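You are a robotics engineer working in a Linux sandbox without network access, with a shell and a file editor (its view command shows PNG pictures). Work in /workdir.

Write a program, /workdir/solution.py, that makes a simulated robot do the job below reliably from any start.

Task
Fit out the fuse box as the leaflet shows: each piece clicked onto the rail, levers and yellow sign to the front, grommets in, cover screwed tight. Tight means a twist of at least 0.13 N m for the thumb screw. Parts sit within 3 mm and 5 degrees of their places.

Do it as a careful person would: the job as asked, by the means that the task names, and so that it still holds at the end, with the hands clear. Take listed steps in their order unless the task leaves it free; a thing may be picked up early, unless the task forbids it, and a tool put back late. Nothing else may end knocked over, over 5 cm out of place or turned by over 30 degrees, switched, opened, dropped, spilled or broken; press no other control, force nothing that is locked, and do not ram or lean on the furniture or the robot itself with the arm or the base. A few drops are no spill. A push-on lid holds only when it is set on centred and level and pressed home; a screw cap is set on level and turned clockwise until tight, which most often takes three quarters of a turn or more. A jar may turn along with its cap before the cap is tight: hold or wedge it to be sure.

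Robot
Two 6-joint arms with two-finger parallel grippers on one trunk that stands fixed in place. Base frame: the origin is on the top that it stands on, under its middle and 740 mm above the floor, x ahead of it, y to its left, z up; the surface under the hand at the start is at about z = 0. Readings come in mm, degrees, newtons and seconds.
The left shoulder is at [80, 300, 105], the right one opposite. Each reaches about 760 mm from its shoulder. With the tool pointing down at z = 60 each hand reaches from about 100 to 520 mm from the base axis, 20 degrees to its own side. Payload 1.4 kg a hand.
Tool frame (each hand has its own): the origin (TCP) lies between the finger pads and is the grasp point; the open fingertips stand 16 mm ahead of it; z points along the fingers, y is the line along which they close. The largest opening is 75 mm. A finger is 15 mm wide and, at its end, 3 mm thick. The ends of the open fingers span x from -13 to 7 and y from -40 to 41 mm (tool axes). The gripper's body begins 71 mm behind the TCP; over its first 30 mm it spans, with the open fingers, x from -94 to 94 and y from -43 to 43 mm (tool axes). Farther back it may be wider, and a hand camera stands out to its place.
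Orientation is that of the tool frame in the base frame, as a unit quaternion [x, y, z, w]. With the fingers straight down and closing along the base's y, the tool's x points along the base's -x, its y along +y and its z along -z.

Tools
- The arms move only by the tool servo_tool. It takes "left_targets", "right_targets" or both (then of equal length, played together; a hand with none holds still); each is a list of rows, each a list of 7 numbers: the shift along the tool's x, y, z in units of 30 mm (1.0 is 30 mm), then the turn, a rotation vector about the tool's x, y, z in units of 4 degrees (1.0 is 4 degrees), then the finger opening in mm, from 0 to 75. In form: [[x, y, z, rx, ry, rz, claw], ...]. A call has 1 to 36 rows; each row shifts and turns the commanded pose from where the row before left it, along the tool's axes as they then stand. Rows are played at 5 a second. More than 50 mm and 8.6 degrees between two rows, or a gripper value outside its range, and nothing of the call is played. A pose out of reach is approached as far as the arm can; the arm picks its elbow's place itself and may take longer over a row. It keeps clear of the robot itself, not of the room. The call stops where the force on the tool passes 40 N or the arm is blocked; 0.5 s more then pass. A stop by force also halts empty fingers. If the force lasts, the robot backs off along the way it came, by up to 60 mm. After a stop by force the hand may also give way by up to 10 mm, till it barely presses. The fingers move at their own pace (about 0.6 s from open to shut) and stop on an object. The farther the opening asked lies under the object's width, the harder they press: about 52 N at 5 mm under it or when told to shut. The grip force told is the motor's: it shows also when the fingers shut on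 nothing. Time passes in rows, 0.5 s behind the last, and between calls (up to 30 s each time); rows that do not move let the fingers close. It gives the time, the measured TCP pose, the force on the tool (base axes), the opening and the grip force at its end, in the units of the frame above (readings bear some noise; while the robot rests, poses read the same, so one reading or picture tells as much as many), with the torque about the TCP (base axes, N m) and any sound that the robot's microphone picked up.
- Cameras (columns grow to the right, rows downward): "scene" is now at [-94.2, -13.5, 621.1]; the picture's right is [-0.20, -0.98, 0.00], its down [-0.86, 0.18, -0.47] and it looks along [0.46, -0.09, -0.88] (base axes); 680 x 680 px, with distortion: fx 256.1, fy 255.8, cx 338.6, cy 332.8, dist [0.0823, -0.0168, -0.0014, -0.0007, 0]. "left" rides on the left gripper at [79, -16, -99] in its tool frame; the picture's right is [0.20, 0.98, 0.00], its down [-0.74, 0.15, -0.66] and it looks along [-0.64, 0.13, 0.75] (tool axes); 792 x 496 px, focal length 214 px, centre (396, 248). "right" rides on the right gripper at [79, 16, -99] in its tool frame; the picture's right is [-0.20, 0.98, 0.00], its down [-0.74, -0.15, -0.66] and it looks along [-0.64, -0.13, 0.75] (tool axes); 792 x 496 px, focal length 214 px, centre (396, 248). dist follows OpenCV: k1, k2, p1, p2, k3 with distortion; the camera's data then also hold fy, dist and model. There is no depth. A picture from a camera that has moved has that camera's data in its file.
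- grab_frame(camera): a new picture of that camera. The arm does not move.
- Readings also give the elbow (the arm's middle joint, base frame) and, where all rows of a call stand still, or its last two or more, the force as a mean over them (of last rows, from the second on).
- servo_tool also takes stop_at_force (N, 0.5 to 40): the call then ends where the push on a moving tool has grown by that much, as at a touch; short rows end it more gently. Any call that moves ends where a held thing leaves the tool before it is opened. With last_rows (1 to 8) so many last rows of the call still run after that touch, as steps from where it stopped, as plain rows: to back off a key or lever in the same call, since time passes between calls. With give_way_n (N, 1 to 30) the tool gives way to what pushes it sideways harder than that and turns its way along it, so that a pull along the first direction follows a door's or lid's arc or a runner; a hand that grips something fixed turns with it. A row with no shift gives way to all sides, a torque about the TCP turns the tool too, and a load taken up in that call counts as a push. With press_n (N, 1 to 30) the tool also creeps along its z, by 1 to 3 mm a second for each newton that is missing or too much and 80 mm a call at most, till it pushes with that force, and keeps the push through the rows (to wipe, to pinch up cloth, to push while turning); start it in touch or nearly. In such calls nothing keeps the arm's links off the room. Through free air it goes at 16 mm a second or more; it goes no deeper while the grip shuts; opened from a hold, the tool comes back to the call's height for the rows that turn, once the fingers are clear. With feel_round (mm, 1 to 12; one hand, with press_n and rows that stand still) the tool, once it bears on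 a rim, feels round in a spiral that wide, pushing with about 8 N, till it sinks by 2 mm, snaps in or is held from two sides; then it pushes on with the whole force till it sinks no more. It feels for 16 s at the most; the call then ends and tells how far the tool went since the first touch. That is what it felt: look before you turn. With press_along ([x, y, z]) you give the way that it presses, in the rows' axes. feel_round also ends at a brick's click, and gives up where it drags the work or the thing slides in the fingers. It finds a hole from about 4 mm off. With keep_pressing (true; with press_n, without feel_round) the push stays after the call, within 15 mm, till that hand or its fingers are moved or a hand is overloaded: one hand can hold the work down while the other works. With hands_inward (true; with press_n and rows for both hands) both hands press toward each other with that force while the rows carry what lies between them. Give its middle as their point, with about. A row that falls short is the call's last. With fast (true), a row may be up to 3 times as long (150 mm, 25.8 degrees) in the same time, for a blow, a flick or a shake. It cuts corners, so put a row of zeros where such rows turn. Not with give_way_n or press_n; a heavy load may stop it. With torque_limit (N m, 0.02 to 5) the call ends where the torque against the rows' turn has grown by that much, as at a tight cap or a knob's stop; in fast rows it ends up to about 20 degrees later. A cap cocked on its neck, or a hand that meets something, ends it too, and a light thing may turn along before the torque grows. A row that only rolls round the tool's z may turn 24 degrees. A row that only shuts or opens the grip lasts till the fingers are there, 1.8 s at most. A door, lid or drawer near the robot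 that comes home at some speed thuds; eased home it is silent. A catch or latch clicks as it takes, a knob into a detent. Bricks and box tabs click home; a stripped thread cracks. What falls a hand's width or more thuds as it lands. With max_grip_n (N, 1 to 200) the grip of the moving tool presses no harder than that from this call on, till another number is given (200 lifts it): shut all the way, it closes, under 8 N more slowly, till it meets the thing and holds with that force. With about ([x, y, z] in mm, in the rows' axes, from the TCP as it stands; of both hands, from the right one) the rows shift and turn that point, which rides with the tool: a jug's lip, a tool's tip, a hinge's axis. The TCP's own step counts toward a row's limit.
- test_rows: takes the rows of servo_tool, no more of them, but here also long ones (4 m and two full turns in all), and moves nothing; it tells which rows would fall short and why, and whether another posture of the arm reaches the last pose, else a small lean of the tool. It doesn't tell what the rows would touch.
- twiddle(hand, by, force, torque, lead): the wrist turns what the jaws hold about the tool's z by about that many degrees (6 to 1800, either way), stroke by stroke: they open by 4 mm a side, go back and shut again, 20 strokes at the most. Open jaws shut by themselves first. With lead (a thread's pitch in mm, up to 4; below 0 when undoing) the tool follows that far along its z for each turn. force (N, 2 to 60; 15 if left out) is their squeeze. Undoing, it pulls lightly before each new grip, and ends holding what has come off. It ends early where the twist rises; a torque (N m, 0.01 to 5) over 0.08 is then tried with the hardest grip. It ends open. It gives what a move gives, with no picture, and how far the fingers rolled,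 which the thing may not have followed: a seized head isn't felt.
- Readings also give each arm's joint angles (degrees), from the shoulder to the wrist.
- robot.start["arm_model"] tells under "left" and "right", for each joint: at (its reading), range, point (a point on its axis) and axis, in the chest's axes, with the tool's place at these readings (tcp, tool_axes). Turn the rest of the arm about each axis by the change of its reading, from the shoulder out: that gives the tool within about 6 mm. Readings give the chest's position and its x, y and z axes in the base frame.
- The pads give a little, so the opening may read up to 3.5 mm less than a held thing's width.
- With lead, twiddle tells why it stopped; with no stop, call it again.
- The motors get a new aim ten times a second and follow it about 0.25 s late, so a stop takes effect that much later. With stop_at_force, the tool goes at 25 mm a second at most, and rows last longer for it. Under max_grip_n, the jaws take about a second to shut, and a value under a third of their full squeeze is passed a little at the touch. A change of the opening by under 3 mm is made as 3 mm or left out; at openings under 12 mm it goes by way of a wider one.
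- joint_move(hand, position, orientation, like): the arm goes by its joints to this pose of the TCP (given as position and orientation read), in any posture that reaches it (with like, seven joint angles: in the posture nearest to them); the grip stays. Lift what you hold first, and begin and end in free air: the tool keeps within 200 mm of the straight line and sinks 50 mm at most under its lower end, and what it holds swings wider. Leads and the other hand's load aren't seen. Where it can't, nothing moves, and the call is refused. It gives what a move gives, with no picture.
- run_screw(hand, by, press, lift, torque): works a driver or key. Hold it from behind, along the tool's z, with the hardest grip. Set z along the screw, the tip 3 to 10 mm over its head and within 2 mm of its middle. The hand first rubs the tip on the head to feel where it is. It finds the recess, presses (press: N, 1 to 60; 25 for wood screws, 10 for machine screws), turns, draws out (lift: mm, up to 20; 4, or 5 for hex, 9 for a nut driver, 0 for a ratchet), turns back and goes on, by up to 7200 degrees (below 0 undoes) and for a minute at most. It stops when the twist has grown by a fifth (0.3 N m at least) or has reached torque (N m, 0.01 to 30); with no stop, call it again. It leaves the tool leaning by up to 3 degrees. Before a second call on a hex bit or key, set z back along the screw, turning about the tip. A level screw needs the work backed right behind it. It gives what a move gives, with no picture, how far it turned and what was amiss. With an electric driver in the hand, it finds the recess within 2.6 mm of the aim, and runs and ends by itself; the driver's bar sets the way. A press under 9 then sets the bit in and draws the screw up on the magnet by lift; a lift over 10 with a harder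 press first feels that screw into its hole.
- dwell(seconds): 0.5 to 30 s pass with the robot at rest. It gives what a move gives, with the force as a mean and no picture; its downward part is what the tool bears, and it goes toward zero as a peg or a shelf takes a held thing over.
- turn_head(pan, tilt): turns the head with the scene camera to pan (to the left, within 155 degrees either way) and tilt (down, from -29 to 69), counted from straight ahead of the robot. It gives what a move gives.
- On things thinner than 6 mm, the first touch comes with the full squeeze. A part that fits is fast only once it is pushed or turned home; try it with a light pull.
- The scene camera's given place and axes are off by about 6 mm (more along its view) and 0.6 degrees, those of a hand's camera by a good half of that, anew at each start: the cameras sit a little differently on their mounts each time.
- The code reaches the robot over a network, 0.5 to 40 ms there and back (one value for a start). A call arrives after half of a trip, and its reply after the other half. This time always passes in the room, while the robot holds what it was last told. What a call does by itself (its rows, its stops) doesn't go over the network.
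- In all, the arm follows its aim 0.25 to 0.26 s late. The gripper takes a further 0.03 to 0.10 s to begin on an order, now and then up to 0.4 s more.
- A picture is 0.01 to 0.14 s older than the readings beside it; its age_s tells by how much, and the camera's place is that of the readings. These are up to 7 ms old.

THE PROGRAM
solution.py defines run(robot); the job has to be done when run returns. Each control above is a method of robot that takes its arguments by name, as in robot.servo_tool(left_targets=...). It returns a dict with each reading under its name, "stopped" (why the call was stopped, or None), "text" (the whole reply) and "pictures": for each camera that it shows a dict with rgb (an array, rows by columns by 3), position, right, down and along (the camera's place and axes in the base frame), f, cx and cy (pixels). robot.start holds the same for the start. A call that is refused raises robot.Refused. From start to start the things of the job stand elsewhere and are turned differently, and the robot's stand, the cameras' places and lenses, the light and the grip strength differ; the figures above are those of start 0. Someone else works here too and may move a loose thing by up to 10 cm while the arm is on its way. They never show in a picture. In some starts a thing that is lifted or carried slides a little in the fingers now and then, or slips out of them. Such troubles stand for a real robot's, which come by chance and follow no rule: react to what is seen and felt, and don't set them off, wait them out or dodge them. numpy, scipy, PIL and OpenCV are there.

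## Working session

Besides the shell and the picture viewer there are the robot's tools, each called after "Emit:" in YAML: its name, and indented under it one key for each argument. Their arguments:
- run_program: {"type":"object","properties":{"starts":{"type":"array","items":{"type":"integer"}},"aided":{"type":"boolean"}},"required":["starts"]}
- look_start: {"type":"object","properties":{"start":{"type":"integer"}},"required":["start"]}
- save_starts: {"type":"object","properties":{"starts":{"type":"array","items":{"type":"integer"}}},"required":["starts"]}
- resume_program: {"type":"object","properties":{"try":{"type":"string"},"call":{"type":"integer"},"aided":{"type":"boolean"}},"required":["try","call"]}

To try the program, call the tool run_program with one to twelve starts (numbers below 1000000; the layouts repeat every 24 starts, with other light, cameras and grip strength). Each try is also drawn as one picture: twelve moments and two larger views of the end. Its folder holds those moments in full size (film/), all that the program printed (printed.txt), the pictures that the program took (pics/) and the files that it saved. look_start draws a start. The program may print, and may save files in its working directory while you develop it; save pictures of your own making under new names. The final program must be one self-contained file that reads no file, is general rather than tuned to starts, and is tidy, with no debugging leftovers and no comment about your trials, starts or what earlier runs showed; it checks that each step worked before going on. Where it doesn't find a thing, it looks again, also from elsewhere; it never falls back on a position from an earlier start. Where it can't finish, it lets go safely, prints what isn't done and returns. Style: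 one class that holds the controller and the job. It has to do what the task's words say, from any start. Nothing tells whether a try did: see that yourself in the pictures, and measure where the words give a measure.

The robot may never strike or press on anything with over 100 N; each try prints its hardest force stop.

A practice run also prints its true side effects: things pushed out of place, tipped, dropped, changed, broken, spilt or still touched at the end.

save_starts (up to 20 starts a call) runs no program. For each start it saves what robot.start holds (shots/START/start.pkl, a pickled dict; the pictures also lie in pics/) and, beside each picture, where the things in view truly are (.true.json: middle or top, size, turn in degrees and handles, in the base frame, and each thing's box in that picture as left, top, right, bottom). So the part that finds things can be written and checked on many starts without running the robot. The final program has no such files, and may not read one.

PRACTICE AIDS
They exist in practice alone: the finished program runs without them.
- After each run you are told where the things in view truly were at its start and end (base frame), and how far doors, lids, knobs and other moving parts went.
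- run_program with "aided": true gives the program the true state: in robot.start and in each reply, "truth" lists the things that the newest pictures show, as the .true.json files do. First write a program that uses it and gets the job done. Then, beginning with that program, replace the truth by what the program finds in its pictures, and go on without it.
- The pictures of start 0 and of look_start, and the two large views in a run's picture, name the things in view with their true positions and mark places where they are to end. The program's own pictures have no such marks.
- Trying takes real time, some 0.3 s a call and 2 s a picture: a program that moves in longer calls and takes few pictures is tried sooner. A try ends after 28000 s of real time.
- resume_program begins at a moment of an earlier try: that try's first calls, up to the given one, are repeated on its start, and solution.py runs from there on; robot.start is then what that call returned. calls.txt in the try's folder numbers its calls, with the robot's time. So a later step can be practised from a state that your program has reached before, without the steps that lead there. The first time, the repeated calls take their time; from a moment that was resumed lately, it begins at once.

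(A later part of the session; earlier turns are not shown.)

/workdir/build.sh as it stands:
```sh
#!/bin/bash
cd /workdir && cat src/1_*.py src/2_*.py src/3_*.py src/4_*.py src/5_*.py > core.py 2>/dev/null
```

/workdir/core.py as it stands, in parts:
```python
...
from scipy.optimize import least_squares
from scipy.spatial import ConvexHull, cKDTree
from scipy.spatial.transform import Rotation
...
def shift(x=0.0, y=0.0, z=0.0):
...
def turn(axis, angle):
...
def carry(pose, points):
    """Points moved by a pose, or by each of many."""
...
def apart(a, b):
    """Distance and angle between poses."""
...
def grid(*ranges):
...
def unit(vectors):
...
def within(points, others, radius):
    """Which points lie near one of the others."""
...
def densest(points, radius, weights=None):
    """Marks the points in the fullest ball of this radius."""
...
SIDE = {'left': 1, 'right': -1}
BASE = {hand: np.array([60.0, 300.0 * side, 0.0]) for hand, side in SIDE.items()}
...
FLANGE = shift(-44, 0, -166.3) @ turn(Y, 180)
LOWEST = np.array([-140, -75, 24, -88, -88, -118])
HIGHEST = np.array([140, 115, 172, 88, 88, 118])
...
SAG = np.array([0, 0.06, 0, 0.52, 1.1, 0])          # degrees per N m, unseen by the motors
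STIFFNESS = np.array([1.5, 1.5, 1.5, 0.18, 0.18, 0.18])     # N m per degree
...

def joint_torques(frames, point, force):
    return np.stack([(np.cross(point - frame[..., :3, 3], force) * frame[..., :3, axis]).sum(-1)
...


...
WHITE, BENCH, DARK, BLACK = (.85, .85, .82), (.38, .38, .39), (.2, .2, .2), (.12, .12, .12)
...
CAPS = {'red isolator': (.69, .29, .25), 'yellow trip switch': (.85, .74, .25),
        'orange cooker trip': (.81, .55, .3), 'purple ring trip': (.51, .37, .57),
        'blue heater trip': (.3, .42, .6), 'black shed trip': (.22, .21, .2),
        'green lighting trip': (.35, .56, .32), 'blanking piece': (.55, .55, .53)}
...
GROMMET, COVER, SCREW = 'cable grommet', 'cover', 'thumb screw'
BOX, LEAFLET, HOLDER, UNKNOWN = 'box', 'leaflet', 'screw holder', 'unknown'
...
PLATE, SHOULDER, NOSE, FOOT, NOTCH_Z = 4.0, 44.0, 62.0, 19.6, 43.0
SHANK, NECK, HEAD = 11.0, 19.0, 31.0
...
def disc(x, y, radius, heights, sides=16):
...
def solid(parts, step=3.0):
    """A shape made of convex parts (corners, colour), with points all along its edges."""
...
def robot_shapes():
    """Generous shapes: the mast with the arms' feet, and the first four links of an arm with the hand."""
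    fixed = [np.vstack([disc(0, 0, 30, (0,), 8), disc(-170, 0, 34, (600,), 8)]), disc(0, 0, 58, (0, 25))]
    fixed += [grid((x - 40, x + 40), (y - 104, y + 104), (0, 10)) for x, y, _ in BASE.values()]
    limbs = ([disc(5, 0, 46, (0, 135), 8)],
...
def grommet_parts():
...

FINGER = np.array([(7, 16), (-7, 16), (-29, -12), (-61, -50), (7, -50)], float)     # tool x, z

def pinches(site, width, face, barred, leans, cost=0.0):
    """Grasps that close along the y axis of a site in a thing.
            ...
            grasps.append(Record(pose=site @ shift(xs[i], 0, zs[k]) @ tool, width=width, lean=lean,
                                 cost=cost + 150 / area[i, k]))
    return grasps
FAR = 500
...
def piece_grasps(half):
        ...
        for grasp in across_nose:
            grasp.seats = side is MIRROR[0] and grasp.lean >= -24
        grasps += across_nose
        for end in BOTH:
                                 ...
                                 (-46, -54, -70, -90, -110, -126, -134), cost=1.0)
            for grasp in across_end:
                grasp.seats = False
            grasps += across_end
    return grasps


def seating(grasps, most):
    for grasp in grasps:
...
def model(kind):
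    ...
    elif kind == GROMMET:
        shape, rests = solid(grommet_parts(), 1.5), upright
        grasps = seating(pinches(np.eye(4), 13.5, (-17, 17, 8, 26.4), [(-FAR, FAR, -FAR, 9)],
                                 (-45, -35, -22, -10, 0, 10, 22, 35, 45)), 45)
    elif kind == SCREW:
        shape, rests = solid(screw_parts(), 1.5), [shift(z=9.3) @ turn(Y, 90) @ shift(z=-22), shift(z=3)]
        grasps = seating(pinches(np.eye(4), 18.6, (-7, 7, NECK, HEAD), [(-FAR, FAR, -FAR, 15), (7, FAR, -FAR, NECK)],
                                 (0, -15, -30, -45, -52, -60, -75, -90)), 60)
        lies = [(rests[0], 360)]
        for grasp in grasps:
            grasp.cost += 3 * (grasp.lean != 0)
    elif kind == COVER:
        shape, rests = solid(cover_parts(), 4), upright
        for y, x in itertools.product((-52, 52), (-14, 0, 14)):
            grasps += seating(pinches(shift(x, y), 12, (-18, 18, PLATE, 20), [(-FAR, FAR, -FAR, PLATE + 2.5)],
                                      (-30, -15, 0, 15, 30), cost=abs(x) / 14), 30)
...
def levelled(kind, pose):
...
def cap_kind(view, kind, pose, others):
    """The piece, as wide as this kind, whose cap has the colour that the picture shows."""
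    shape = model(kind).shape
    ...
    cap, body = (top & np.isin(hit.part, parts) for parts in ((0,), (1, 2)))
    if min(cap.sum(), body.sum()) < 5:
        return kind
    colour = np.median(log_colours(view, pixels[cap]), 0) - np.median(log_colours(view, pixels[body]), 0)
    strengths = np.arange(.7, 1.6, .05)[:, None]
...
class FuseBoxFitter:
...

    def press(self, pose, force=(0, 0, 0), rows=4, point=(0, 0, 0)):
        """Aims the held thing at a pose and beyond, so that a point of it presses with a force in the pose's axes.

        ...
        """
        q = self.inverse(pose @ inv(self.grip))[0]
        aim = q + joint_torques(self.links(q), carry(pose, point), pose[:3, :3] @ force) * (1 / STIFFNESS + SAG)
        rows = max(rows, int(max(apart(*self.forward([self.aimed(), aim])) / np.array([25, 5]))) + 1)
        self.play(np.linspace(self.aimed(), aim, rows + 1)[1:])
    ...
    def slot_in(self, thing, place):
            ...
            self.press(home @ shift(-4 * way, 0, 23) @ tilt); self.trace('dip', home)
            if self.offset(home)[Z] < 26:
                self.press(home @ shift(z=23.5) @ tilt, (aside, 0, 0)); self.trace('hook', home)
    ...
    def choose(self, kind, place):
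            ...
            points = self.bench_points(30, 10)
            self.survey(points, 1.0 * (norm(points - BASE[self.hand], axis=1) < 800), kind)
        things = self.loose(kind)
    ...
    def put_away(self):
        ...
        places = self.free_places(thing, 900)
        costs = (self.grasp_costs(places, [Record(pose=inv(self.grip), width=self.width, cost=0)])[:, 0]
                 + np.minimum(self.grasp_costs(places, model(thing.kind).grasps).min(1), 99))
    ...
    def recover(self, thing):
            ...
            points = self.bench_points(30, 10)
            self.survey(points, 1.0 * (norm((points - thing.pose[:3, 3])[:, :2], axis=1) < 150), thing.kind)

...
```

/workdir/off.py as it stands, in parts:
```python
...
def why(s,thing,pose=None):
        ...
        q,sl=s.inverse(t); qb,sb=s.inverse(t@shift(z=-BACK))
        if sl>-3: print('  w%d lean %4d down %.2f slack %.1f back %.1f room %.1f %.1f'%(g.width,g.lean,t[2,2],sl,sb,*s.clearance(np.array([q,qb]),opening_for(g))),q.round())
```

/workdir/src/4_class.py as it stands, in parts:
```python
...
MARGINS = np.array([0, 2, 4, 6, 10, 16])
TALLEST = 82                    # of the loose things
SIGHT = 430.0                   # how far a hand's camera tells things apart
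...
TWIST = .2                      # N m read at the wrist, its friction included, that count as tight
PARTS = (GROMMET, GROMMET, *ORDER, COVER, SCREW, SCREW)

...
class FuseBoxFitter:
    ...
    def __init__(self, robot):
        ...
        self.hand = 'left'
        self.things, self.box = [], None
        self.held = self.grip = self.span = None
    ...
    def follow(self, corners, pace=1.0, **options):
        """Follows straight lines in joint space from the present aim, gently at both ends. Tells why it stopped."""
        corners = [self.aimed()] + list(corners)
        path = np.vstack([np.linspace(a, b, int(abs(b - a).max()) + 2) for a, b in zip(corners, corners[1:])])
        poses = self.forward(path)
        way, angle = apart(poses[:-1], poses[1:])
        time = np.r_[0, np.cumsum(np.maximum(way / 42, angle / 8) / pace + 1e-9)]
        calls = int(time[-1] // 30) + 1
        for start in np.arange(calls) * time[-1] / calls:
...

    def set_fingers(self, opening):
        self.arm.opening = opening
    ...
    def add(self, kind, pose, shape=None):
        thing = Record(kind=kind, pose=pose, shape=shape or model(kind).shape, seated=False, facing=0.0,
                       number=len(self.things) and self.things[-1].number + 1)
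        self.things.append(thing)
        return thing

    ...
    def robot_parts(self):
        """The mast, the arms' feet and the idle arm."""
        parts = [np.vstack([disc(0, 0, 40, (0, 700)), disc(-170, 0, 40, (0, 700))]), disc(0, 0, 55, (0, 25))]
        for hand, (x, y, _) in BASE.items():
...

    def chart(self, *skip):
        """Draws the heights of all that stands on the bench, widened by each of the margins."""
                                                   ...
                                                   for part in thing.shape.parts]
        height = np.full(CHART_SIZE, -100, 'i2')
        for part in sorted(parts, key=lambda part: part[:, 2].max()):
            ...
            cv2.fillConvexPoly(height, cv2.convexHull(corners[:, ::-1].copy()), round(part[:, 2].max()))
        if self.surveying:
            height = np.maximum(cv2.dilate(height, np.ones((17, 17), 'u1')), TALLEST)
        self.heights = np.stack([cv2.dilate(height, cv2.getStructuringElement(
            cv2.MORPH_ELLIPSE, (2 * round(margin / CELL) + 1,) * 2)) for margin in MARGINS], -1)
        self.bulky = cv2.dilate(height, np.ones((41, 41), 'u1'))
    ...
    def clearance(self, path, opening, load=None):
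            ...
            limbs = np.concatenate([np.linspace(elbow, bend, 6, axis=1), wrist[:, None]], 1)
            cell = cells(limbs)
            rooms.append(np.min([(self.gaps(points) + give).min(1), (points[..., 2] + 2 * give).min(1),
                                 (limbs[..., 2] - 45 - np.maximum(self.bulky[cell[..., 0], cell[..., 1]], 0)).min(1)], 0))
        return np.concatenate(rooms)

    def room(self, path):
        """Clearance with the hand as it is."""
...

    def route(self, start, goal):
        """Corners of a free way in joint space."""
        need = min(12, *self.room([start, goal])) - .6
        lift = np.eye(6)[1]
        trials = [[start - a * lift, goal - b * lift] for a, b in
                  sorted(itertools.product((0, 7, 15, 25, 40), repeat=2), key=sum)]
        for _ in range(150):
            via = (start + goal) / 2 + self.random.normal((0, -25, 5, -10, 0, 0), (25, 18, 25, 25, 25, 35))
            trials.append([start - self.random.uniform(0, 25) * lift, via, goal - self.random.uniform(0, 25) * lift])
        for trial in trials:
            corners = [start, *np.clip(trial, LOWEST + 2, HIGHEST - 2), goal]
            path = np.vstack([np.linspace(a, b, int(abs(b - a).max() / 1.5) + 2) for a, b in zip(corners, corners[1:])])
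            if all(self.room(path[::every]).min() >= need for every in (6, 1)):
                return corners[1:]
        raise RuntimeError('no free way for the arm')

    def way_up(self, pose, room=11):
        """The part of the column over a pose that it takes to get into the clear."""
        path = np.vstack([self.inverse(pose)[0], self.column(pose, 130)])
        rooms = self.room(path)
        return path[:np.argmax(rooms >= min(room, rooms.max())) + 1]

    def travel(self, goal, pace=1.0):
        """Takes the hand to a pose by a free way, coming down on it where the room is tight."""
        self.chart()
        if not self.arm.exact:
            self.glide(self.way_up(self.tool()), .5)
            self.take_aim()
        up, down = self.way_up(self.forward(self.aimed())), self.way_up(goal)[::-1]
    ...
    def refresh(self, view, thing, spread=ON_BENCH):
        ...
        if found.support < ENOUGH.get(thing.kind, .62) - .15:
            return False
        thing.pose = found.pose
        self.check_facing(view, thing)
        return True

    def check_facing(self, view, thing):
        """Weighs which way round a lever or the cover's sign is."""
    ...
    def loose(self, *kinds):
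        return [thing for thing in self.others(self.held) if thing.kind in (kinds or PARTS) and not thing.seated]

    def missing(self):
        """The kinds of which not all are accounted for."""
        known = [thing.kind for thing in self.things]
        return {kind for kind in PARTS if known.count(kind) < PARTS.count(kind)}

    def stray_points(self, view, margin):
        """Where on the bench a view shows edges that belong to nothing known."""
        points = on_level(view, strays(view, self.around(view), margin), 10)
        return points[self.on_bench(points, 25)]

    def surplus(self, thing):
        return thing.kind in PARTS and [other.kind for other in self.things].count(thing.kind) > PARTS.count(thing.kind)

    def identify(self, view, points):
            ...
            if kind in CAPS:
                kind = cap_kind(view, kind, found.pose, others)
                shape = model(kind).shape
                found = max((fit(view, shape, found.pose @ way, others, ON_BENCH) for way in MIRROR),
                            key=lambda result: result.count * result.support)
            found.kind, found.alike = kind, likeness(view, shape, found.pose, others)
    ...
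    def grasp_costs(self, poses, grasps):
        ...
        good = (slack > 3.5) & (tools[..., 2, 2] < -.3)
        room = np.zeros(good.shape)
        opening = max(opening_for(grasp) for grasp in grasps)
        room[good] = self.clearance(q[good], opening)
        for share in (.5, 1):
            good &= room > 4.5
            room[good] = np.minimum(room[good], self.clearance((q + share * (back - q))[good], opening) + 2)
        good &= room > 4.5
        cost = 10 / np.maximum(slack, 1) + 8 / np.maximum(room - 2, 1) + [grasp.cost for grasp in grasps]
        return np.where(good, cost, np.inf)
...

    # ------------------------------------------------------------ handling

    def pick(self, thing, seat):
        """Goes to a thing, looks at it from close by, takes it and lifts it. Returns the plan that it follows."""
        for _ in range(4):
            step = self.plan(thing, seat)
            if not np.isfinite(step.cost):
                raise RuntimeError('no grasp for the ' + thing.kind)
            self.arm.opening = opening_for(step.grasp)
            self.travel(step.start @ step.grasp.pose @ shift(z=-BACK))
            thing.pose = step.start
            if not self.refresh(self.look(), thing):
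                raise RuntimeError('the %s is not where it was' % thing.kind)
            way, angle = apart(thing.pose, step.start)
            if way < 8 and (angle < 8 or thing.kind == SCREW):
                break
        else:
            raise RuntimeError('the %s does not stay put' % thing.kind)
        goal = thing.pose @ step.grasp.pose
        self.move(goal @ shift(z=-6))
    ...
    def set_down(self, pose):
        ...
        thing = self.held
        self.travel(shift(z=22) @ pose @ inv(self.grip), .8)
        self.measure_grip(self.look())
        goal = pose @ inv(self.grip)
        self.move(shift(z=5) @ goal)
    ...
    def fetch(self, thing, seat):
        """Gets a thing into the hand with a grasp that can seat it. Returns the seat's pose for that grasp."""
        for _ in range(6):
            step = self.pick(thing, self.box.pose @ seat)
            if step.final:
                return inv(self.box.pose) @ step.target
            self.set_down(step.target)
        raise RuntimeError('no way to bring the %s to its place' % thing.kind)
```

```bash
cd /workdir && rm -rf src_bak3 && cp -r src src_bak3 && cat > ed.py <<'E'
import glob
def sub(old,new,count=1):
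    hits=[f for f in sorted(glob.glob('/workdir/src/*.py')) if old in open(f).read()]
    assert len(hits)==1 and open(hits[0]).read().count(old)==count,(hits,old[:70])
    s=open(hits[0]).read(); open(hits[0],'w').write(s.replace(old,new))
def method(name,new):
    """replace a whole def (method or function) by new text"""
    import re
    for f in sorted(glob.glob('/workdir/src/*.py')):
        s=open(f).read(); m=re.search(r'^( *)def %s\(.*?\n(?:(?:\1 +.*)?\n)*'%name,s,re.M)
        if m:
            tail=len(m[0])-len(m[0].rstrip('\n'))
            open(f,'w').write(s[:m.start()]+(new.strip('\n')+'\n'*tail if new else '')+s[m.end():]); return
    raise KeyError(name)
E
python - <<'E'
from ed import *
sub("from scipy.spatial import ConvexHull","from scipy.sparse.csgraph import dijkstra\nfrom scipy.spatial import ConvexHull")
sub("disc(0, 0, 58, (0, 25))]\n    fixed +=","disc(0, 0, 58, (0, 25)),\n             np.vstack([disc(0, 0, 55, (20,), 8), disc(-22, 0, 52, (110,), 8)])]\n    fixed +=")
sub("disc(-170, 0, 40, (0, 700))]), disc(0, 0, 55, (0, 25))]","disc(-170, 0, 40, (0, 700))]), disc(0, 0, 55, (0, 100))]")
sub("""        corners = [self.aimed()] + list(corners)
        path = np.vstack([np.linspace(a, b, int(abs(b - a).max()) + 2) for a, b in zip(corners, corners[1:])])
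        poses = self.forward(path)
        way, angle = apart(poses[:-1], poses[1:])
        time = np.r_[0, np.cumsum(np.maximum(way / 42, angle / 8) / pace + 1e-9)]
""","""        corners = np.array([self.aimed(), *corners])
        legs = [leg(a, b) for a, b in zip(corners, corners[1:])]
        path = np.vstack(legs)
        poses = self.forward(path)
        way, angle = apart(poses[:-1], poses[1:])
        rows = np.maximum(way / 42, angle / 8) / pace + 1e-9
        bends = norm(np.diff(unit(np.diff(corners, axis=0)), axis=0), axis=1) ** 2 / 2
        rows[np.cumsum([len(part) for part in legs])[:-1] - 1] += pace * bends
        time = np.r_[0, np.cumsum(rows)]
""")
sub('''gently at both ends. Tells why it stopped."""''','''gently at ends and bends. Tells why it stopped."""''')
sub("def joint_torques(",'''def leg(start, goal):
    """Joint angles along a straight line in joint space."""
    return np.linspace(start, goal, int(abs(goal - start).max()) + 2)


def joint_torques(''')
sub("def chart(self, *skip):","def chart(self, *skip, floor=-100):")
sub("height = np.full(CHART_SIZE, -100, 'i2')","height = np.full(CHART_SIZE, -100, 'i2')")
sub("""        if self.surveying:
            height = np.maximum(cv2.dilate(height, np.ones((17, 17), 'u1')), TALLEST)
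""","""        if self.surveying:
            height, floor = cv2.dilate(height, np.ones((17, 17), 'u1')), TALLEST
        height = np.maximum(height, floor)
""")
sub("""            cell = cells(limbs)
            rooms.append(np.min([(self.gaps(points) + give).min(1), (points[..., 2] + 2 * give).min(1),
""","""            cell = cells(limbs)
            local = carry(inv(frames[1]), points[:, ::5])
            upper_arm = norm(local - np.clip(local, 0, (0, 0, 264)), axis=2).min(1) - 45
            rooms.append(np.min([(self.gaps(points) + give).min(1), (points[..., 2] + 2 * give).min(1),
                                 upper_arm, carry(inv(frames[0]), wrist[:, None])[:, 0, X] - 70,
""")
method('route','''
    def route(self, start, goal):
        """Corners of a free way in joint space: the shortest one through a cloud of free postures."""
        need = min(12, *self.room([start, goal])) - .6
        share, size = self.random.uniform((-.3, 0), (1.3, 1), (600, 2)).T[..., None]
        cloud = start + np.clip(share, 0, 1) * (goal - start) + size * self.random.normal(
            (0, -20, 0, -5, 0, 0), (22, 20, 28, 25, 25, 35), (len(size), 6))
        cloud = np.clip(cloud, LOWEST + 4, HIGHEST - 4)
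        for nod in (0, 2):
            cloud = cloud[self.room(cloud + (0, nod, 0, 0, 0, 0)) >= MARGINS[-1]] if len(cloud) else cloud
        nodes = np.vstack([start, goal, cloud[:160]])
        lengths = norm(nodes[:, None] - nodes, axis=2) + 10
        free = set()
        for _ in range(500):
            onward, chain = dijkstra(lengths, indices=1, return_predecessors=True)[1], [0]
            if onward[0] < 0:
                break
            while chain[-1] != 1:
                chain.append(onward[chain[-1]])
            for a, b in set(zip(chain, chain[1:])) - free:
                if all(self.room(leg(nodes[a], nodes[b])[::every]).min() >= need for every in (7, 1)):
                    free.add((a, b))
                else:
                    lengths[a, b] = lengths[b, a] = 0
            if free.issuperset(zip(chain, chain[1:])):
                return nodes[chain[1:]]
        raise RuntimeError('no free way for the arm')
''')
sub("""        self.chart()
        if not self.arm.exact:
""","""        self.chart(floor=LYING)
        if not self.arm.exact:
""")
sub("TALLEST = 82                    # of the loose things","TALLEST, LYING = 82, 36         # heights of the loose things")
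# survey
method('missing','''
    def missing(self):
        """The kinds of which not all are accounted for."""
        known = [thing.kind for thing in self.things]
        return {kind for kind in STOCK if known.count(kind) < STOCK.count(kind)}
''')
sub("PARTS = (GROMMET, GROMMET, *ORDER, COVER, SCREW, SCREW)","STOCK = (GROMMET, GROMMET, *ORDER, COVER, SCREW, SCREW, HOLDER)")
sub("(kinds or PARTS)","(kinds or STOCK)")
sub("return thing.kind in PARTS and [other.kind for other in self.things].count(thing.kind) > PARTS.count(thing.kind)",
    "return [other.kind for other in self.things].count(thing.kind) > STOCK.count(thing.kind)")
sub("return points[self.on_bench(points, 25)]","return points[self.on_bench(points, 25 + .045 * norm(points, axis=1, keepdims=True))]")
sub("""    if min(cap.sum(), body.sum()) < 5:
        return kind
""","""    if min(cap.sum(), body.sum()) < 12:
        return None
""")
sub("whose cap has the colour that the picture shows.","whose cap has the colour that the picture shows; None if it is hidden.")
sub("""                kind = cap_kind(view, kind, found.pose, others)
""","""                kind = cap_kind(view, kind, found.pose, others)
                if kind is None:
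                    continue
""")
method('scan','''
    def scan(self, view, place=None, *skip):
        """Checks the known things in a view, or near a place in it, and adds new ones.

        Returns the points that it can make nothing of.
        """
        def near(points, radius):
            return place is None or norm((points - place)[..., :2], axis=-1) < radius

        for thing in self.loose():
            if (near(thing.pose[:3, 3], 130 + thing.shape.radius) and not any(thing is other for other in skip)
                    and self.well_seen(view, thing.kind, thing.pose, thing)
                    and (self.surplus(thing) and place is None or not self.refresh(view, thing))):
                self.things = self.others(thing)
        puzzles = np.zeros((0, 3))
        for _ in range(16):
            if place is None:
                self.find_standing_screws(view)
            points = self.stray_points(view, 5)
            points = points[plain_to_see(view.pose[:3, 3], points) & ~within(points, puzzles, 3) & near(points, 100)]
            points = points[densest(points, 35)]
            if len(points) < (12 if place is None else 40):
                break
            found = self.identify(view, points)
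            if found:
                self.check_facing(view, self.add(found.kind, found.pose))
            else:
                puzzles = np.vstack([puzzles, points])
        return np.vstack([puzzles] + [carry(thing.pose, thing.shape.middle) for thing in self.loose() if self.surplus(thing)])

    def disturbed(self, view, place, thing):
        """Tells whether, besides a thing, something has turned up near a place."""
        count = self.count
        self.scan(view, place, thing)
        return self.count > count
''')
sub("""        thing = Record(kind=kind, pose=pose, shape=shape or model(kind).shape, seated=False, facing=0.0,
                       number=len(self.things) and self.things[-1].number + 1)
        self.things.append(thing)
""","""        thing = Record(kind=kind, pose=pose, shape=shape or model(kind).shape, seated=False, facing=0.0, edges=0)
        self.things.append(thing)
        self.count += 1
""")
sub("self.things, self.box = [], None","self.things, self.count, self.box = [], 0, None")
method('survey','''
    def survey(self, points, weights, wanted=STOCK):
        """Looks at points of the bench until they have been seen well, or the wanted kinds of things are all found.

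        What stays a puzzle from several sides is charted as an unknown obstacle.
        """
        self.things = [thing for thing in self.things
                       if thing.kind != UNKNOWN or not within(thing.shape.middle[None], points[weights > 0], 40)[0]]
        self.surveying, eyes, failures = True, [], np.zeros(len(points))
        while len(eyes) < 24 and self.missing() & set(wanted):
            bodies = [(thing.shape, thing.pose) for thing in self.things] + [(shape, np.eye(4)) for shape in robot_shapes()[0]]
            weights[(cast(bodies, ZENITH, unit(points - ZENITH), 12).body >= 0) & (weights < 2.5)] = 0
            goal = self.best_vantage(points, weights, eyes)
            if goal is None:
                break
            eyes.append((self.forward(goal) @ self.arm.mount)[:3, 3])
            try:
                self.travel(self.forward(goal))
            except RuntimeError:
                continue
            view = self.look()
            self.sight_leaflet(view)
            puzzling = within(points, self.scan(view), 24)
            seen = plain_to_see(eyes[-1], points) & in_sight(view, points, self.around(view, *self.loose()), 5)
            failures = np.where(seen, (failures + 1) * puzzling, failures)
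            weights[:] = np.where(puzzling, (7 - 2 * failures) * (failures < 3), weights * np.where(seen, 0, .97))
        self.things = self.others(*self.loose(UNKNOWN) * (not self.missing()))
        for point in points[failures >= 3] if self.missing() else ():
            self.add(UNKNOWN, np.eye(4), solid([(disc(*point[:2], 16, (0, LYING), 8), DARK)], 99))
        self.surveying = False
''')
sub("    def check_facing(self",'''    def sight_leaflet(self, view):
        """Measures the leaflet anew if a view shows more of it than any before."""
        leaflet, = self.loose(LEAFLET)
        found = track(view, leaflet.shape, leaflet.pose, self.around(view, leaflet), (15, 15, 2, .6, .6, 2))
        if found.support > .5 and found.count > max(leaflet.edges, 25):
            leaflet.pose, leaflet.edges = levelled(LEAFLET, found.pose), found.count

    def check_facing(self''')
sub("1.0 * (norm(points - BASE[self.hand], axis=1) < 800), kind)","1.0 * (norm(points - BASE[self.hand], axis=1) < 800), [kind])")
sub("axis=1) < 150), thing.kind)","axis=1) < 150), [thing.kind])")
sub("""            return False
        thing.pose = found.pose
""","""            return False
        if thing.kind in CAPS and cap_kind(view, thing.kind, found.pose, self.around(view, thing)) not in (None, thing.kind):
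            return False
        thing.pose = found.pose
""")
# grommet
sub("if self.offset(home)[Z] < 26:","if self.offset(home)[Z] < 29:")
E
./build.sh; cat > t_leaf.py <<'E'
from off import *
for run in sys.argv[1:]:
    f=object.__new__(FuseBoxFitter); f.count=0; out=[]; L=None
    for k in range(7,36):
        try: v=load(run,k)
        except Exception: break
        if k<12: continue
        T=[t for t in v.meta['truth'] if t['name']=='leaflet']
        f.things=[]; f.held=None
        for kk,p,_ in v.meta['things']:
            if kk!=LEAFLET: f.add(kk,p)
            elif L is None: L=f.add(kk,p); L0=p
            else: f.things.append(L)
        e=L.edges; f.sight_leaflet(v)
        if L.edges>e: out.append('%d:%.2f/%d %s'%(k,core.LAST.support,L.edges,(L.pose[:2,3]-T[0]['centre'][:2]).round() if T else L.pose[:2,3].round()))
    print(run,L0[:2,3],' '.join(out))
E
python t_leaf.py 34:2 34:3 34:4 34:10 34:12 34:5 34:20
```

```text
34:2 [500.8 391. ] 12:0.84/63 [14. 13.] 13:0.64/67 [9. 7.]
34:3 [594.8 420.5] 12:0.71/85 [-8. 23.] 17:0.70/100 [-3. 21.] 35:0.63/106 [-5. 23.]
34:4 [597.3 407.8] 13:0.73/101 [13. 10.]
34:10 [505.4 344.9] 12:0.82/56 [2. 1.] 13:0.77/75 [9. 5.]
34:12 [535.1 347.5] 12:0.85/76 [8. 0.] 31:0.74/82 [10. -2.]
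34:5 [ 567.4 -310.3] 13:0.79/57 [ 3. -1.] 14:0.63/62 [ 564. -313.] 15:0.79/71 [6. 0.]
34:20 [574.2 391.2] 13:0.90/38 [ 5. 10.] 14:0.75/54 [-6. -1.] 17:0.75/107 [-6.  2.]
```

```bash
cd /workdir && python - <<'E'
from ed import *
sub("""            grasp.seats = side is MIRROR[0] and grasp.lean >= -24
""","""            lever = abs((grasp.pose @ inv(FLANGE) - grasp.pose)[X, 3])
            grasp.seats = side is MIRROR[0] and grasp.lean >= -24 and lever < 85
            grasp.cost += grasp.seats * lever / 40
""")
sub("""            for grasp in across_end:
                grasp.seats = False
            grasps += across_end
    return grasps
""","""            grasps += across_end
    return grasps + pinches(turn(Z, 90), 2 * half, (-22.5, 22.5, 40, NOSE), [], (-50, -35, -18, 0, 18, 35, 50), cost=1.0)
""")
sub("cost=cost + 150 / area[i, k]))","cost=cost + 150 / area[i, k], seats=False))")
sub("""        opening = max(opening_for(grasp) for grasp in grasps)
        room[good] = self.clearance(q[good], opening)
        for share in (.5, 1):
            good &= room > 4.5
            room[good] = np.minimum(room[good], self.clearance((q + share * (back - q))[good], opening) + 2)
        good &= room > 4.5
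""","""        openings = np.array([opening_for(grasp) for grasp in grasps])
        for opening, share in itertools.product(set(openings), (0, .5, 1)):
            some = good & (openings == opening)
            room[some] = np.minimum(room[some], self.clearance((q + share * (back - q))[some], opening) + 2 * (share > 0))
            good &= room > 4.5
""")
sub("room = np.zeros(good.shape)","room = np.full(good.shape, float(MARGINS[-1]))")
sub("""        for _ in range(4):
            step = self.plan(thing, seat)
            if not np.isfinite(step.cost):
                raise RuntimeError('no grasp for the ' + thing.kind)
""","""        for _ in range(6):
            step = self.plan(thing, seat)
            if not np.isfinite(step.cost):
                self.drag(thing)
                continue
""")
sub("""            if not self.refresh(self.look(), thing):
                raise RuntimeError('the %s is not where it was' % thing.kind)
            way, angle = apart(thing.pose, step.start)
            if way < 8 and (angle < 8 or thing.kind == SCREW):
                break
        else:
            raise RuntimeError('the %s does not stay put' % thing.kind)
""","""            view = self.look()
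            if not self.refresh(view, thing):
                raise RuntimeError('the %s is not where it was' % thing.kind)
            way, angle = apart(thing.pose, step.start)
            if way < 8 and (angle < 8 or thing.kind == SCREW) and not self.disturbed(view, thing.pose[:3, 3], thing):
                break
        else:
            raise RuntimeError('no grasp for the ' + thing.kind)
""")
sub("""        self.travel(shift(z=22) @ pose @ inv(self.grip), .8)
        self.measure_grip(self.look())
""","""        self.travel(self.forward(self.column(pose @ inv(self.grip), LYING)[-1]), .8)
        view = self.look()
        self.measure_grip(view)
        if self.disturbed(view, pose[:3, 3], thing):
            raise RuntimeError('something has been moved')
""")
sub("""        q = self.inverse(pose @ inv(self.grip))[0]
        aim = q + joint_torques(self.links(q), carry(pose, point), pose[:3, :3] @ force) * (1 / STIFFNESS + SAG)
""","""        aim = self.pushing(pose @ inv(self.grip), pose[:3, 3], pose[:3, :3] @ force)
""")
sub("def press(self, pose, force=(0, 0, 0), rows=4, point=(0, 0, 0)):","def press(self, pose, force=(0, 0, 0), rows=4):")
sub("so that a point of it presses with","so that it presses with")
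sub("    def set_fingers(self",'''    def pushing(self, tool, point, force):
        """The joint angles to aim at for the soft arm to push with a force at a point, with the tool in this pose."""
        q = self.inverse(tool)[0]
        return q + joint_torques(self.links(q), point, force) * (1 / STIFFNESS + SAG)

    def set_fingers(self''')
sub("    # ------------------------------------------------------------ handling\n",'''    def plan_drag(self, thing):
        """A free stretch of bench that leads a thing to where it can be grasped, and a tool pose with the tip on its top."""
        self.chart(thing)
        pose = levelled(thing.kind, thing.pose)
        skin, middle = carry(pose, model(thing.kind).skin), carry(pose, thing.shape.middle)
        ways = np.vstack([carry(turn(Z, np.arange(0, 360, 15)), (length, 0, 0)) for length in (35, 60, 90)])
        gaps = self.gaps(skin + np.linspace(0, ways, 10)[:, :, None]).min(2)
        ways = ways[(gaps[1:] >= np.minimum(gaps[0], 6)).all(0) & self.on_bench(middle + ways, 80)]
        reach = norm(middle + ways - BASE[self.hand], axis=1)
        costs = self.grasp_costs(shift(*ways.T) @ pose, model(thing.kind).grasps).min(1, initial=30)
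        outward = middle - BASE[self.hand]
        heading, lean, roll = grid((-20, 0, 20), np.arange(0, 63, 4), np.arange(0, 360, 30)).T
        tools = (shift(*middle[:2], skin[:, 2].max()) @ turn(Z, np.degrees(np.arctan2(outward[Y], outward[X])) + heading)
                 @ turn(Y, 180 - lean) @ turn(Z, roll) @ shift(*-TIP))
        for way in ways[np.argsort(costs + abs(reach - 380) / 25 + norm(ways, axis=1) / 30)][:12]:
            q, slack = self.inverse(shift(*(np.linspace(0, way, 4) + (0, 0, 1)).T)[:, None] @ tools)
            good = slack.min(0) > 3
            room = self.clearance(q[:, good].reshape(-1, 6), 0).reshape(4, -1).min(0)
            if (room > 5).any():
                return way, tools[good][np.argmax(np.where(room > 5, np.minimum(slack.min(0), 12)[good] + room - lean[good] / 10, -99))]
        raise RuntimeError('the %s is out of reach' % thing.kind)

    # ------------------------------------------------------------ handling

    def drag(self, thing):
        """Draws a thing that can't be grasped where it lies to a better place, with the fingertips on its top."""
        way, tool = self.plan_drag(thing)
        self.arm.opening = 75
        self.travel(shift(z=25) @ tool)
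        start = thing.pose
        if not self.refresh(self.look(), thing):
            raise RuntimeError('the %s is not where it was' % thing.kind)
        tool = shift(*(thing.pose - start)[:2, 3]) @ tool
        self.set_fingers(0)
        self.move(shift(z=4) @ tool)
        self.settle(shift(z=4) @ tool, 2, TIP, tries=2)
        path = [self.pushing(pose, carry(pose, TIP), pull * unit(way) + (0, 0, -3))
                for pose, pull in zip(shift(*np.linspace(0, way, 8).T) @ tool, (0, 1, 2, 2, 2, 2, 2, 1))]
        self.glide(path[:1], .2); self.trace('on top', None)
        self.glide(path[1:], .15); self.trace('dragged', None)
        self.glide(self.column(self.tool(), 35), .3)
        self.set_fingers(75)
        view, pose = self.look(), levelled(thing.kind, thing.pose)
        middle = carry(pose, thing.shape.middle)
        found = search(view, thing.shape, [pose], [(middle + way / 2)[:2]], np.arange(-45, 46, 15), 25 + norm(way) / 2,
                       self.around(view, thing))
        thing.pose = found.pose if found.support > .4 else shift(*way) @ pose
        if not self.refresh(view, thing):
            raise RuntimeError('the %s is not where it was drawn to' % thing.kind)
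''')
sub("FINGER = np.array(","TIP = np.array([0, 0, 15.0])\nFINGER = np.array(")
E
./build.sh; cat > t_plan.py <<'E'
from harness import *
def world(n):
    seen={}
    for c in ('scene','left','right'):
        for t in json.load(open('/workdir/shots/%d/pics/000_%s.true.json'%(n,c)))['things']: seen[tuple(t['centre'])]=t
    T=list(seen.values()); st=pickle.load(open('shots/%d/start.pkl'%n,'rb'))
    s=FuseBoxFitter(Record(start=st)); s.surveying=False
    L=[t for t in T if t['name']=='leaflet'][0]; S=[t for t in T if t['name']=='thumb screw']; up=[t for t in S if t['tilt']<45]
    yaw=up[0]['yaw']; c=np.mean([t['centre'] for t in up],0)*(1,1,0)
    H=shift(*c)@turn(Z,yaw)
    if len(up)==1: H=H@shift(27 if abs(up[0]['centre'][1]-(-63 if up[0]['centre'][0]>200 else -113))<10 else -27)
    s.box=s.add(BOX,shift(285,-350)@turn(Z,-90) if n==5 else H@shift(-440,65)); s.add(HOLDER,H)
    for t in T: s.add(KIND[t['name']],true_pose(t))
    s.hand=min(SIDE,key=lambda h:norm(BASE[h]-s.box.pose[:3,3])); o=[h for h in SIDE if h!=s.hand][0]
    p=forward(o,np.r_[60*SIDE[o],FOLDED]); s.reading=dict(st,**{o+'_position':p[:3,3],o+'_orientation':Rotation.from_matrix(p[:3,:3]).as_quat()})
    s.bench=Record(pose=np.eye(4),reach=np.array([700,1085,100,400]) if s.hand=='left' else np.array([900,400,100,1000]))
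    return s
if __name__=='__main__':
  for n in map(int,sys.argv[1:]):
    s=world(n); out=[]
    for action,kind,place in s.steps()[:14]:
        P=[(s.plan(t,s.box.pose@place),t) for t in s.loose(kind)]; p,t=min(P,key=lambda x:x[0].cost)
        if np.isfinite(p.cost): out.append('%d'%p.cost)
        else:
            try:
                w,tool=s.plan_drag(t); t.pose=shift(*w)@t.pose; out.append('[%s drag %d,%d lean %d -> %.0f]'%(kind[:5],*w[:2],np.degrees(np.arccos(-tool[2,2])),s.plan(t,s.box.pose@place).cost))
            except RuntimeError as e: out.append('[%s %d,%d STUCK]'%(kind[:5],*t.pose[:2,3]))
        t.pose,t.seated=s.box.pose@place,True
    print(n,s.box.pose[:2,3].round(),' '.join(out),flush=True)
E
(python t_plan.py 0 1 2 3 4 5 6 7 8 9 10 11 > /tmp/a.txt 2>&1 & python t_plan.py 12 13 14 15 16 17 18 19 20 21 22 23 > /tmp/b.txt 2>&1; wait); cat /tmp/a.txt /tmp/b.txt | cut -c1-260
```

```text
0 [ 378. -187.] [cable drag -57,15 lean 40 -> inf] [cable drag -35,0 lean 52 -> inf] 32 [yello 5,156 STUCK] 4 33 34 [black drag 30,51 lean 0 -> 32] 32 33 31 4 11 11
1 [285. 350.] 3 3 28 33 31 31 17 17 17 17 4 4 5 5
2 [285. 350.] 3 3 15 19 30 30 33 19 [green drag -86,-23 lean 32 -> 34] [green drag -30,17 lean 20 -> 32] 4 4 5 5
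3 [285. 350.] 3 3 16 27 30 30 30 17 17 34 34 4 5 5
4 [285. 350.] 3 3 [red i drag -77,-45 lean 44 -> 32] 26 34 16 5 17 31 32 16 4 5 5
5 [ 285. -350.] 3 3 33 30 32 33 31 17 17 19 30 4 10 11
6 [285. 350.] 3 3 19 16 34 30 33 29 30 33 17 4 5 5
7 [285. 350.] 3 3 17 32 17 30 18 29 33 33 33 4 5 5
8 [285. 350.] 3 [cable drag -86,23 lean 11 -> 5] 31 30 17 30 35 31 18 31 4 4 5 5
9 [285. 350.] 3 [cable drag -57,15 lean 7 -> 4] 29 27 17 17 18 29 33 34 30 4 5 5
10 [235. 300.] 3 3 27 30 31 17 32 30 30 [green drag 0,35 lean 0 -> inf] 32 4 5 11
11 [285. 350.] 3 3 30 [yello drag -51,-30 lean 36 -> 17] 34 32 30 17 30 33 16 4 5 5
12 [235. 300.] 3 4 17 17 31 30 17 16 17 31 30 4 11 [thumb drag 0,60 lean 0 -> inf]
13 [285. 350.] 3 3 28 32 17 17 17 17 16 31 33 4 5 [thumb drag 0,90 lean 0 -> 13]
14 [285. 350.] 3 3 27 28 31 17 18 29 33 32 33 4 5 5
15 [285. 350.] 3 3 29 15 32 31 17 30 29 30 17 4 5 [thumb drag 15,57 lean 0 -> inf]
16 [285. 350.] [cable drag -77,44 lean 11 -> inf] 3 28 27 17 30 [blue  drag -33,-9 lean 36 -> 34] 5 17 33 33 4 5 5
17 [235. 300.] 3 3 28 4 17 19 17 33 30 33 17 4 5 11
18 [285. 350.] 3 3 31 27 31 33 31 31 29 32 5 4 5 35
19 [285. 350.] 3 3 28 [yello drag -42,-42 lean 32 -> 16] [orang drag -30,-17 lean 32 -> 18] 17 34 17 16 31 5 4 5 5
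Traceback (most recent call last):
  File "/workdir/t_plan.py", line 20, in <module>
    s=world(n); out=[]
  File "/workdir/t_plan.py", line 9, in world
    yaw=up[0]['yaw']; c=np.mean([t['centre'] for t in up],0)*(1,1,0)
        ~~^^^
IndexError: list index out of range
```

```bash
cd /workdir && sed -i "s/    yaw=up\[0\]\['yaw'\]; c=np.mean/    up=up or [dict(yaw=-90,centre=(220,-90,0))]*2\n    yaw=up[0]['yaw']; c=np.mean/" t_plan.py && cat > t_map.py <<'E'
from t_plan import *
from mont import mont
ims=[]
for n in map(int,sys.argv[1:]):
    s=world(n); c=carry(s.box.pose,(440,-20,0)); im=np.full((380,380,3),60,'u1')
    for t in s.things:
        for part in t.shape.parts:
            P=(carry(t.pose,part)-c)[:,:2]*1.3; cv2.polylines(im,[cv2.convexHull((190-P[:,::-1]).astype('i4'))],True,(255,255,255),1)
    cv2.putText(im,str(n),(3,16),0,.6,(0,255,255),2); ims.append(im)
mont(ims,'v/a.png',5)
E
python t_map.py 8 9 16 12 13 15 18 20 23 10; python t_plan.py 20 21 22 23; python - <<'E'
from t_plan import *
s=world(10)
for action,kind,place in s.steps()[:11]:
    t=s.loose(kind)[0]
    if kind in CAPS:
        s.chart(t,*[o for o in s.things if o.seated]); G=[g for g in model(kind).grasps if g.seats]
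        print(kind,t.pose[:2,3].round(),s.grasp_costs((s.box.pose@place)[None],G)[0],[g.lean for g in G] if kind==ORDER[8] else '', '%.0f'%s.plan(t,s.box.pose@place).cost)
    t.pose,t.seated=s.box.pose@place,True
E
```

```text
20 [285. 350.] 3 4 29 28 30 30 30 31 32 [green drag -45,-77 lean 32 -> 32] 33 4 [thumb drag 90,0 lean 0 -> 33] [thumb drag -9,33 lean 0 -> inf]
21 [285. 350.] 3 3 30 31 17 17 30 31 17 18 33 4 5 5
22 [285. 350.] 3 4 28 30 18 17 18 33 16 29 [blank drag -45,-77 lean 36 -> 33] 4 5 5
23 [285. 350.] 3 3 28 17 5 18 32 31 29 31 33 4 5 [thumb drag 24,24 lean 4 -> 35]
red isolator [352. 561.] [4.1 inf 2.9 3.1 2.1 3.8 2.6]  28
yellow trip switch [466. 604.] [4.1 2.9 3.  3.1 2.3 3.9 3. ]  30
orange cooker trip [175. 639.] [6.  2.9 4.1 3.3 2.9 4.4 4. ]  32
purple ring trip [-10. 559.] [5.9 2.8 4.1 3.3 3.  4.4 4.8]  18
blue heater trip [331. 748.] [5.9 2.7 4.1 3.2 3.2 4.4 inf]  32
black shed trip [ 49. 661.] [5.8 2.5 4.1 3.2 3.3 4.4 inf]  30
green lighting trip [369. 376.] [5.7 2.4 4.1 3.2 3.5 4.5 inf]  inf
green lighting trip [165. 490.] [5.7 2.4 4.1 3.1 inf 4.5 inf]  30
blanking piece [102. 812.] [5.6 2.3 4.1 3.1 inf 4.5 inf] [12, 12, 0, 0, -12, -12, -24] 32
```

View /workdir/v/a.png

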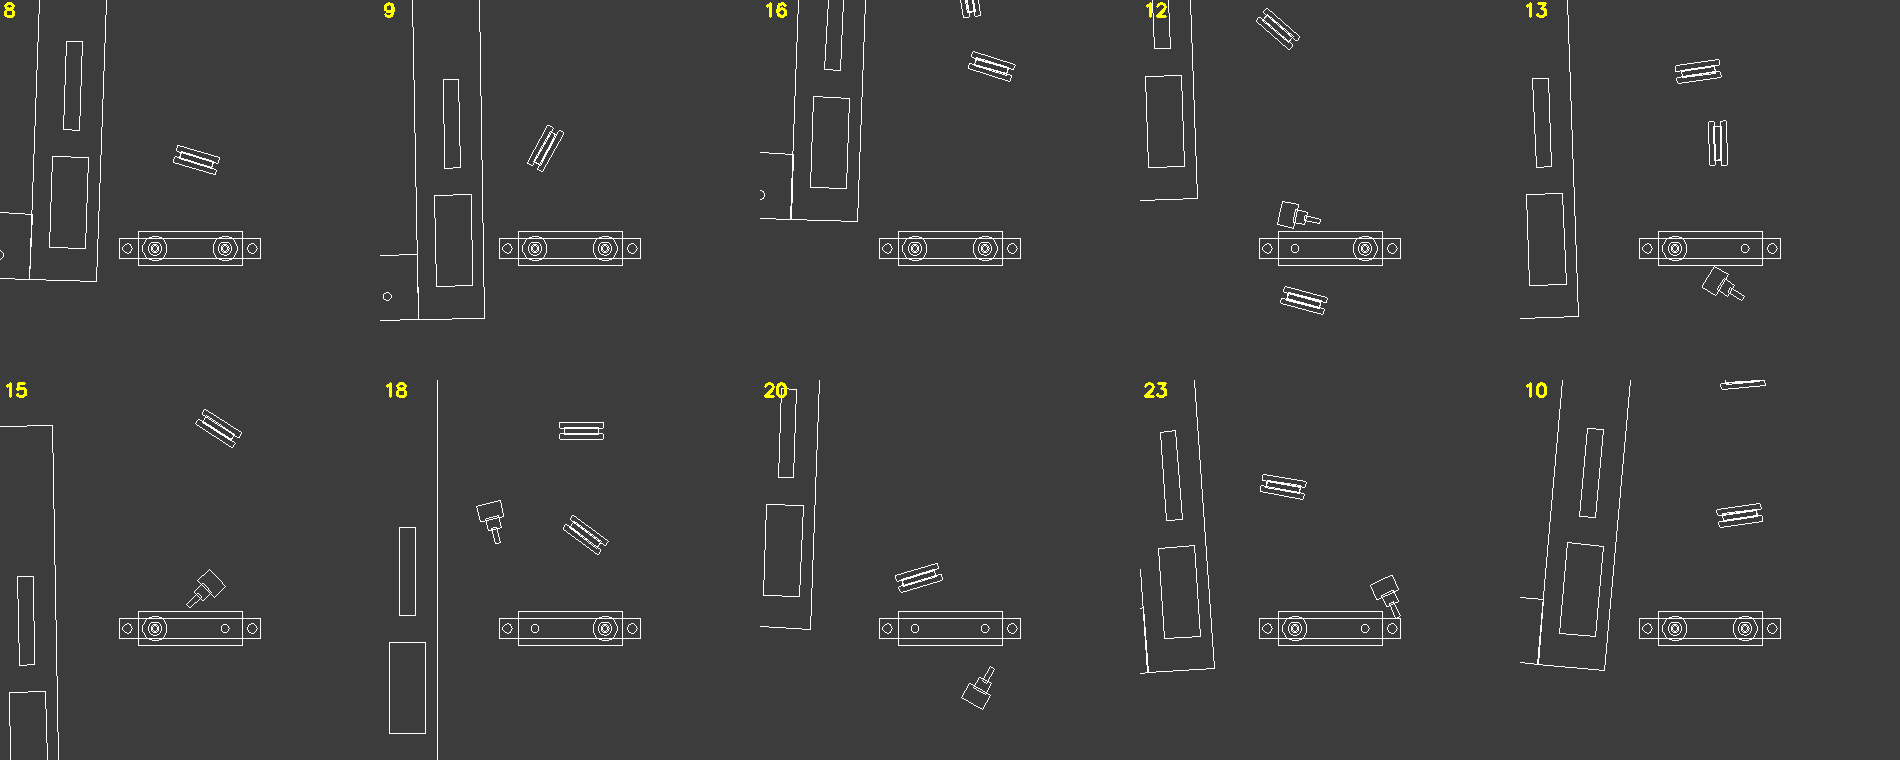

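```bash
cd /workdir && python - <<'E'
from ed import *
sub("def seating(grasps, most):",'''def all_round(site, width, face, cost):
    """Grasps on a face from all sides, with the fingers kept short of its far edges."""
    x0, x1, z0, z1 = face
    grasps = []
    for lean in (quarter + more for quarter in range(-180, 180, 90) for more in (0, 22, 40, 50, 68)):
        x, _, z = turn(Y, 180 + lean)[:3, Z]
        beyond = (((x1 - 2, FAR, -FAR, FAR), x), ((-FAR, x0 + 2, -FAR, FAR), -x),
                  ((-FAR, FAR, z1 - 2, FAR), z), ((-FAR, FAR, -FAR, z0 + 2), -z))
        grasps += pinches(site, width, face, [part for part, towards in beyond if towards > .5], (lean,), cost)
    return grasps


def seating(grasps, most):''')
sub("""        shape, rests = solid(grommet_parts(), 1.5), upright
        grasps = seating(pinches(np.eye(4), 13.5, (-17, 17, 8, 26.4), [(-FAR, FAR, -FAR, 9)],
                                 (-45, -35, -22, -10, 0, 10, 22, 35, 45)), 45)
""","""        shape, middle = solid(grommet_parts(), 1.5), shift(z=13.2)
        rests = upright + [shift(z=height) @ way @ inv(middle) for height, way in (
            (6.8, turn(X, 90)), (6.8, turn(X, -90)), (17, turn(Y, 90)), (17, turn(Y, -90)), (13.2, turn(X, 180)))]
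        lies = lies + [(rests[1], 180), (rests[3], 180)]
        grasps = seating(pinches(np.eye(4), 13.5, (-17, 17, 8, 26.4), [(-FAR, FAR, -FAR, 9)],
                                 (-45, -35, -22, -10, 0, 10, 22, 35, 45)), 45)
        grasps += (all_round(middle, 13.5, (-17, 17, -13.2, 13.2), 2)
                   + all_round(middle @ turn(Z, 90), 34, (-6.8, 6.8, -13.2, 13.2), 1)
                   + all_round(middle @ turn(X, 90), 26.4, (-17, 17, -6.8, 6.8), 1))
""")
sub("(0, -15, -30, -45, -52, -60, -75, -90)), 60)","(0, -15, -30, -45, -52, -60, -75, -90, -105, -120, -135)), 60)")
sub("""            grasp.cost += 3 * (grasp.lean != 0)
""","""            grasp.cost += 3 * (grasp.lean != 0)
        grasps += [Record(**{**vars(grasp), 'opening': 28, 'cost': grasp.cost + 2}) for grasp in grasps]
        grasps += pinches(shift(z=HEAD / 2) @ turn(X, 90), HEAD, (-7, 7, -7, 7), [(7, FAR, -FAR, FAR)],
                          (-50, -70, -90, -110, -130), cost=4)
""")
sub("cost=cost + 150 / area[i, k], seats=False))","opening=min(75, round(width) + 20), cost=cost + 150 / area[i, k], seats=False))")
method('opening_for','')
sub("np.array([opening_for(grasp) for grasp in grasps])","np.array([grasp.opening for grasp in grasps])")
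sub("opening_for(step.grasp)","step.grasp.opening")
sub("Record(pose=inv(self.grip), width=self.width, cost=0)","Record(pose=inv(self.grip), opening=min(75, round(self.width) + 20), cost=0)")
E
sed -i 's/opening_for(g)/g.opening/' off.py; ./build.sh; python - <<'E'
from t_plan import *
from off import why
print([len(model(k).grasps) for k in (GROMMET,SCREW,ORDER[0],ORDER[3])])
s=world(10); t=[t for t in s.loose(ORDER[6]) if t.pose[0,3]>300][0]; print(fmt(t.pose)); why(s,t)
E
(python t_plan.py 0 8 9 16 > /tmp/a.txt 2>&1 & python t_plan.py 12 13 15 18 20 23 > /tmp/b.txt 2>&1; wait); cat /tmp/a.txt /tmp/b.txt | cut -c1-260
```

```text
[138, 36, 112, 112]
[368.5 376.5   9. ] ypr[-52.  90.]
  w45 lean  -56 down -0.83 slack 2.2 back -8.6 room -99.0 -99.0 [-10.  51.  70.  86.  22. -37.]
  w45 lean  -66 down -0.91 slack 11.8 back 2.2 room -99.0 -99.0 [ -8.  42.  79.  76.  17. -42.]
  w45 lean  -78 down -0.98 slack 22.2 back 13.4 room -86.0 -58.6 [ -4.  33.  89.  66.   9. -47.]
  w45 lean  -90 down -1.00 slack 31.6 back 23.2 room -44.1 -4.1 [  0.  25.  99.  56.   0. -52.]
  w45 lean  -90 down -1.00 slack 0.6 back 0.6 room -19.5 6.0 [ 11.  16. 110.  53.  -0. 117.]
  w45 lean -105 down -0.97 slack 41.4 back 32.9 room -7.9 13.8 [  6.  17. 108.  47. -13. -57.]
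  w45 lean -105 down -0.97 slack 7.0 back 8.9 room -18.1 12.5 [ 18.  13. 118.  44. -14. 111.]
  w45 lean -120 down -0.87 slack 50.6 back 41.1 room -20.1 14.5 [ 13.  12. 117.  37. -27. -61.]
  w45 lean -130 down -0.77 slack 50.3 back 46.0 room -37.3 0.0 [ 17.  10. 122.  31. -37. -63.]
  w45 lean -136 down -0.69 slack 45.0 back 43.5 room -55.4 -27.6 [ 20.  10. 124.  27. -43. -64.]
  w44 lean  -46 down -0.72 slack 24.6 back 26.6 room -33.7 -35.3 [ -5. -11. 147.   9.  28.  34.]
  w44 lean  -54 down -0.81 slack 31.5 back 34.0 room -29.2 -27.6 [ -1.  -8. 140.  18.  22.  33.]
  w44 lean  -70 down -0.94 slack 45.2 back 44.2 room -3.3 -0.1 [  5.   2. 127.  34.  11.  31.]
  w44 lean  -90 down -1.00 slack 34.5 back 25.7 room 0.0 8.5 [ 10.  17. 110.  54.   0.  28.]
  w44 lean  -70 down -0.94 slack 1.4 back -10.5 room -99.0 -99.0 [18. 52. 61. 87. -7. 19.]
  w44 lean  -90 down -1.00 slack 28.5 back 20.3 room -66.1 -26.1 [15. 31. 90. 59.  0. 23.]
  w44 lean -110 down -0.94 slack 52.8 back 44.8 room -8.2 15.5 [ 12.  15. 112.  35.   9.  25.]
  w44 lean -126 down -0.81 slack 43.4 back 44.0 room -32.4 0.0 [  8.   5. 129.  14.  17.  25.]
  w44 lean -134 down -0.72 slack 35.9 back 35.4 room -49.6 -20.8 [  6.   2. 136.   3.  22.  24.]
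0 [ 378. -187.] [cable drag -42,42 lean 40 -> 19] [cable drag -35,0 lean 52 -> inf] 32 [yello 5,156 STUCK] 4 33 34 [black drag 30,51 lean 0 -> 32] 32 33 31 4 11 11
8 [285. 350.] 3 18 31 30 17 30 35 31 18 31 4 4 5 5
9 [285. 350.] 3 18 29 27 17 17 18 29 33 34 30 4 5 5
16 [285. 350.] [cable drag -77,44 lean 11 -> inf] 3 28 27 17 30 [blue  drag -33,-9 lean 36 -> 34] 5 17 33 33 4 5 5
12 [235. 300.] 3 4 17 17 31 30 17 16 17 31 30 4 11 [thumb drag 15,57 lean 0 -> 35]
13 [285. 350.] 3 3 28 32 17 17 17 17 16 31 33 4 5 [thumb drag -24,24 lean 0 -> 35]
15 [285. 350.] 3 3 29 15 32 31 17 30 29 30 17 4 5 [thumb drag 0,60 lean 0 -> 35]
18 [285. 350.] 3 3 31 27 31 33 31 31 29 32 5 4 5 34
20 [285. 350.] 3 4 29 28 30 30 30 31 32 [green drag -45,-77 lean 32 -> 32] 33 4 34 [thumb drag -9,33 lean 0 -> 35]
23 [285. 350.] 3 3 28 17 5 18 32 31 29 31 33 4 5 [thumb drag 30,17 lean 4 -> 35]
```

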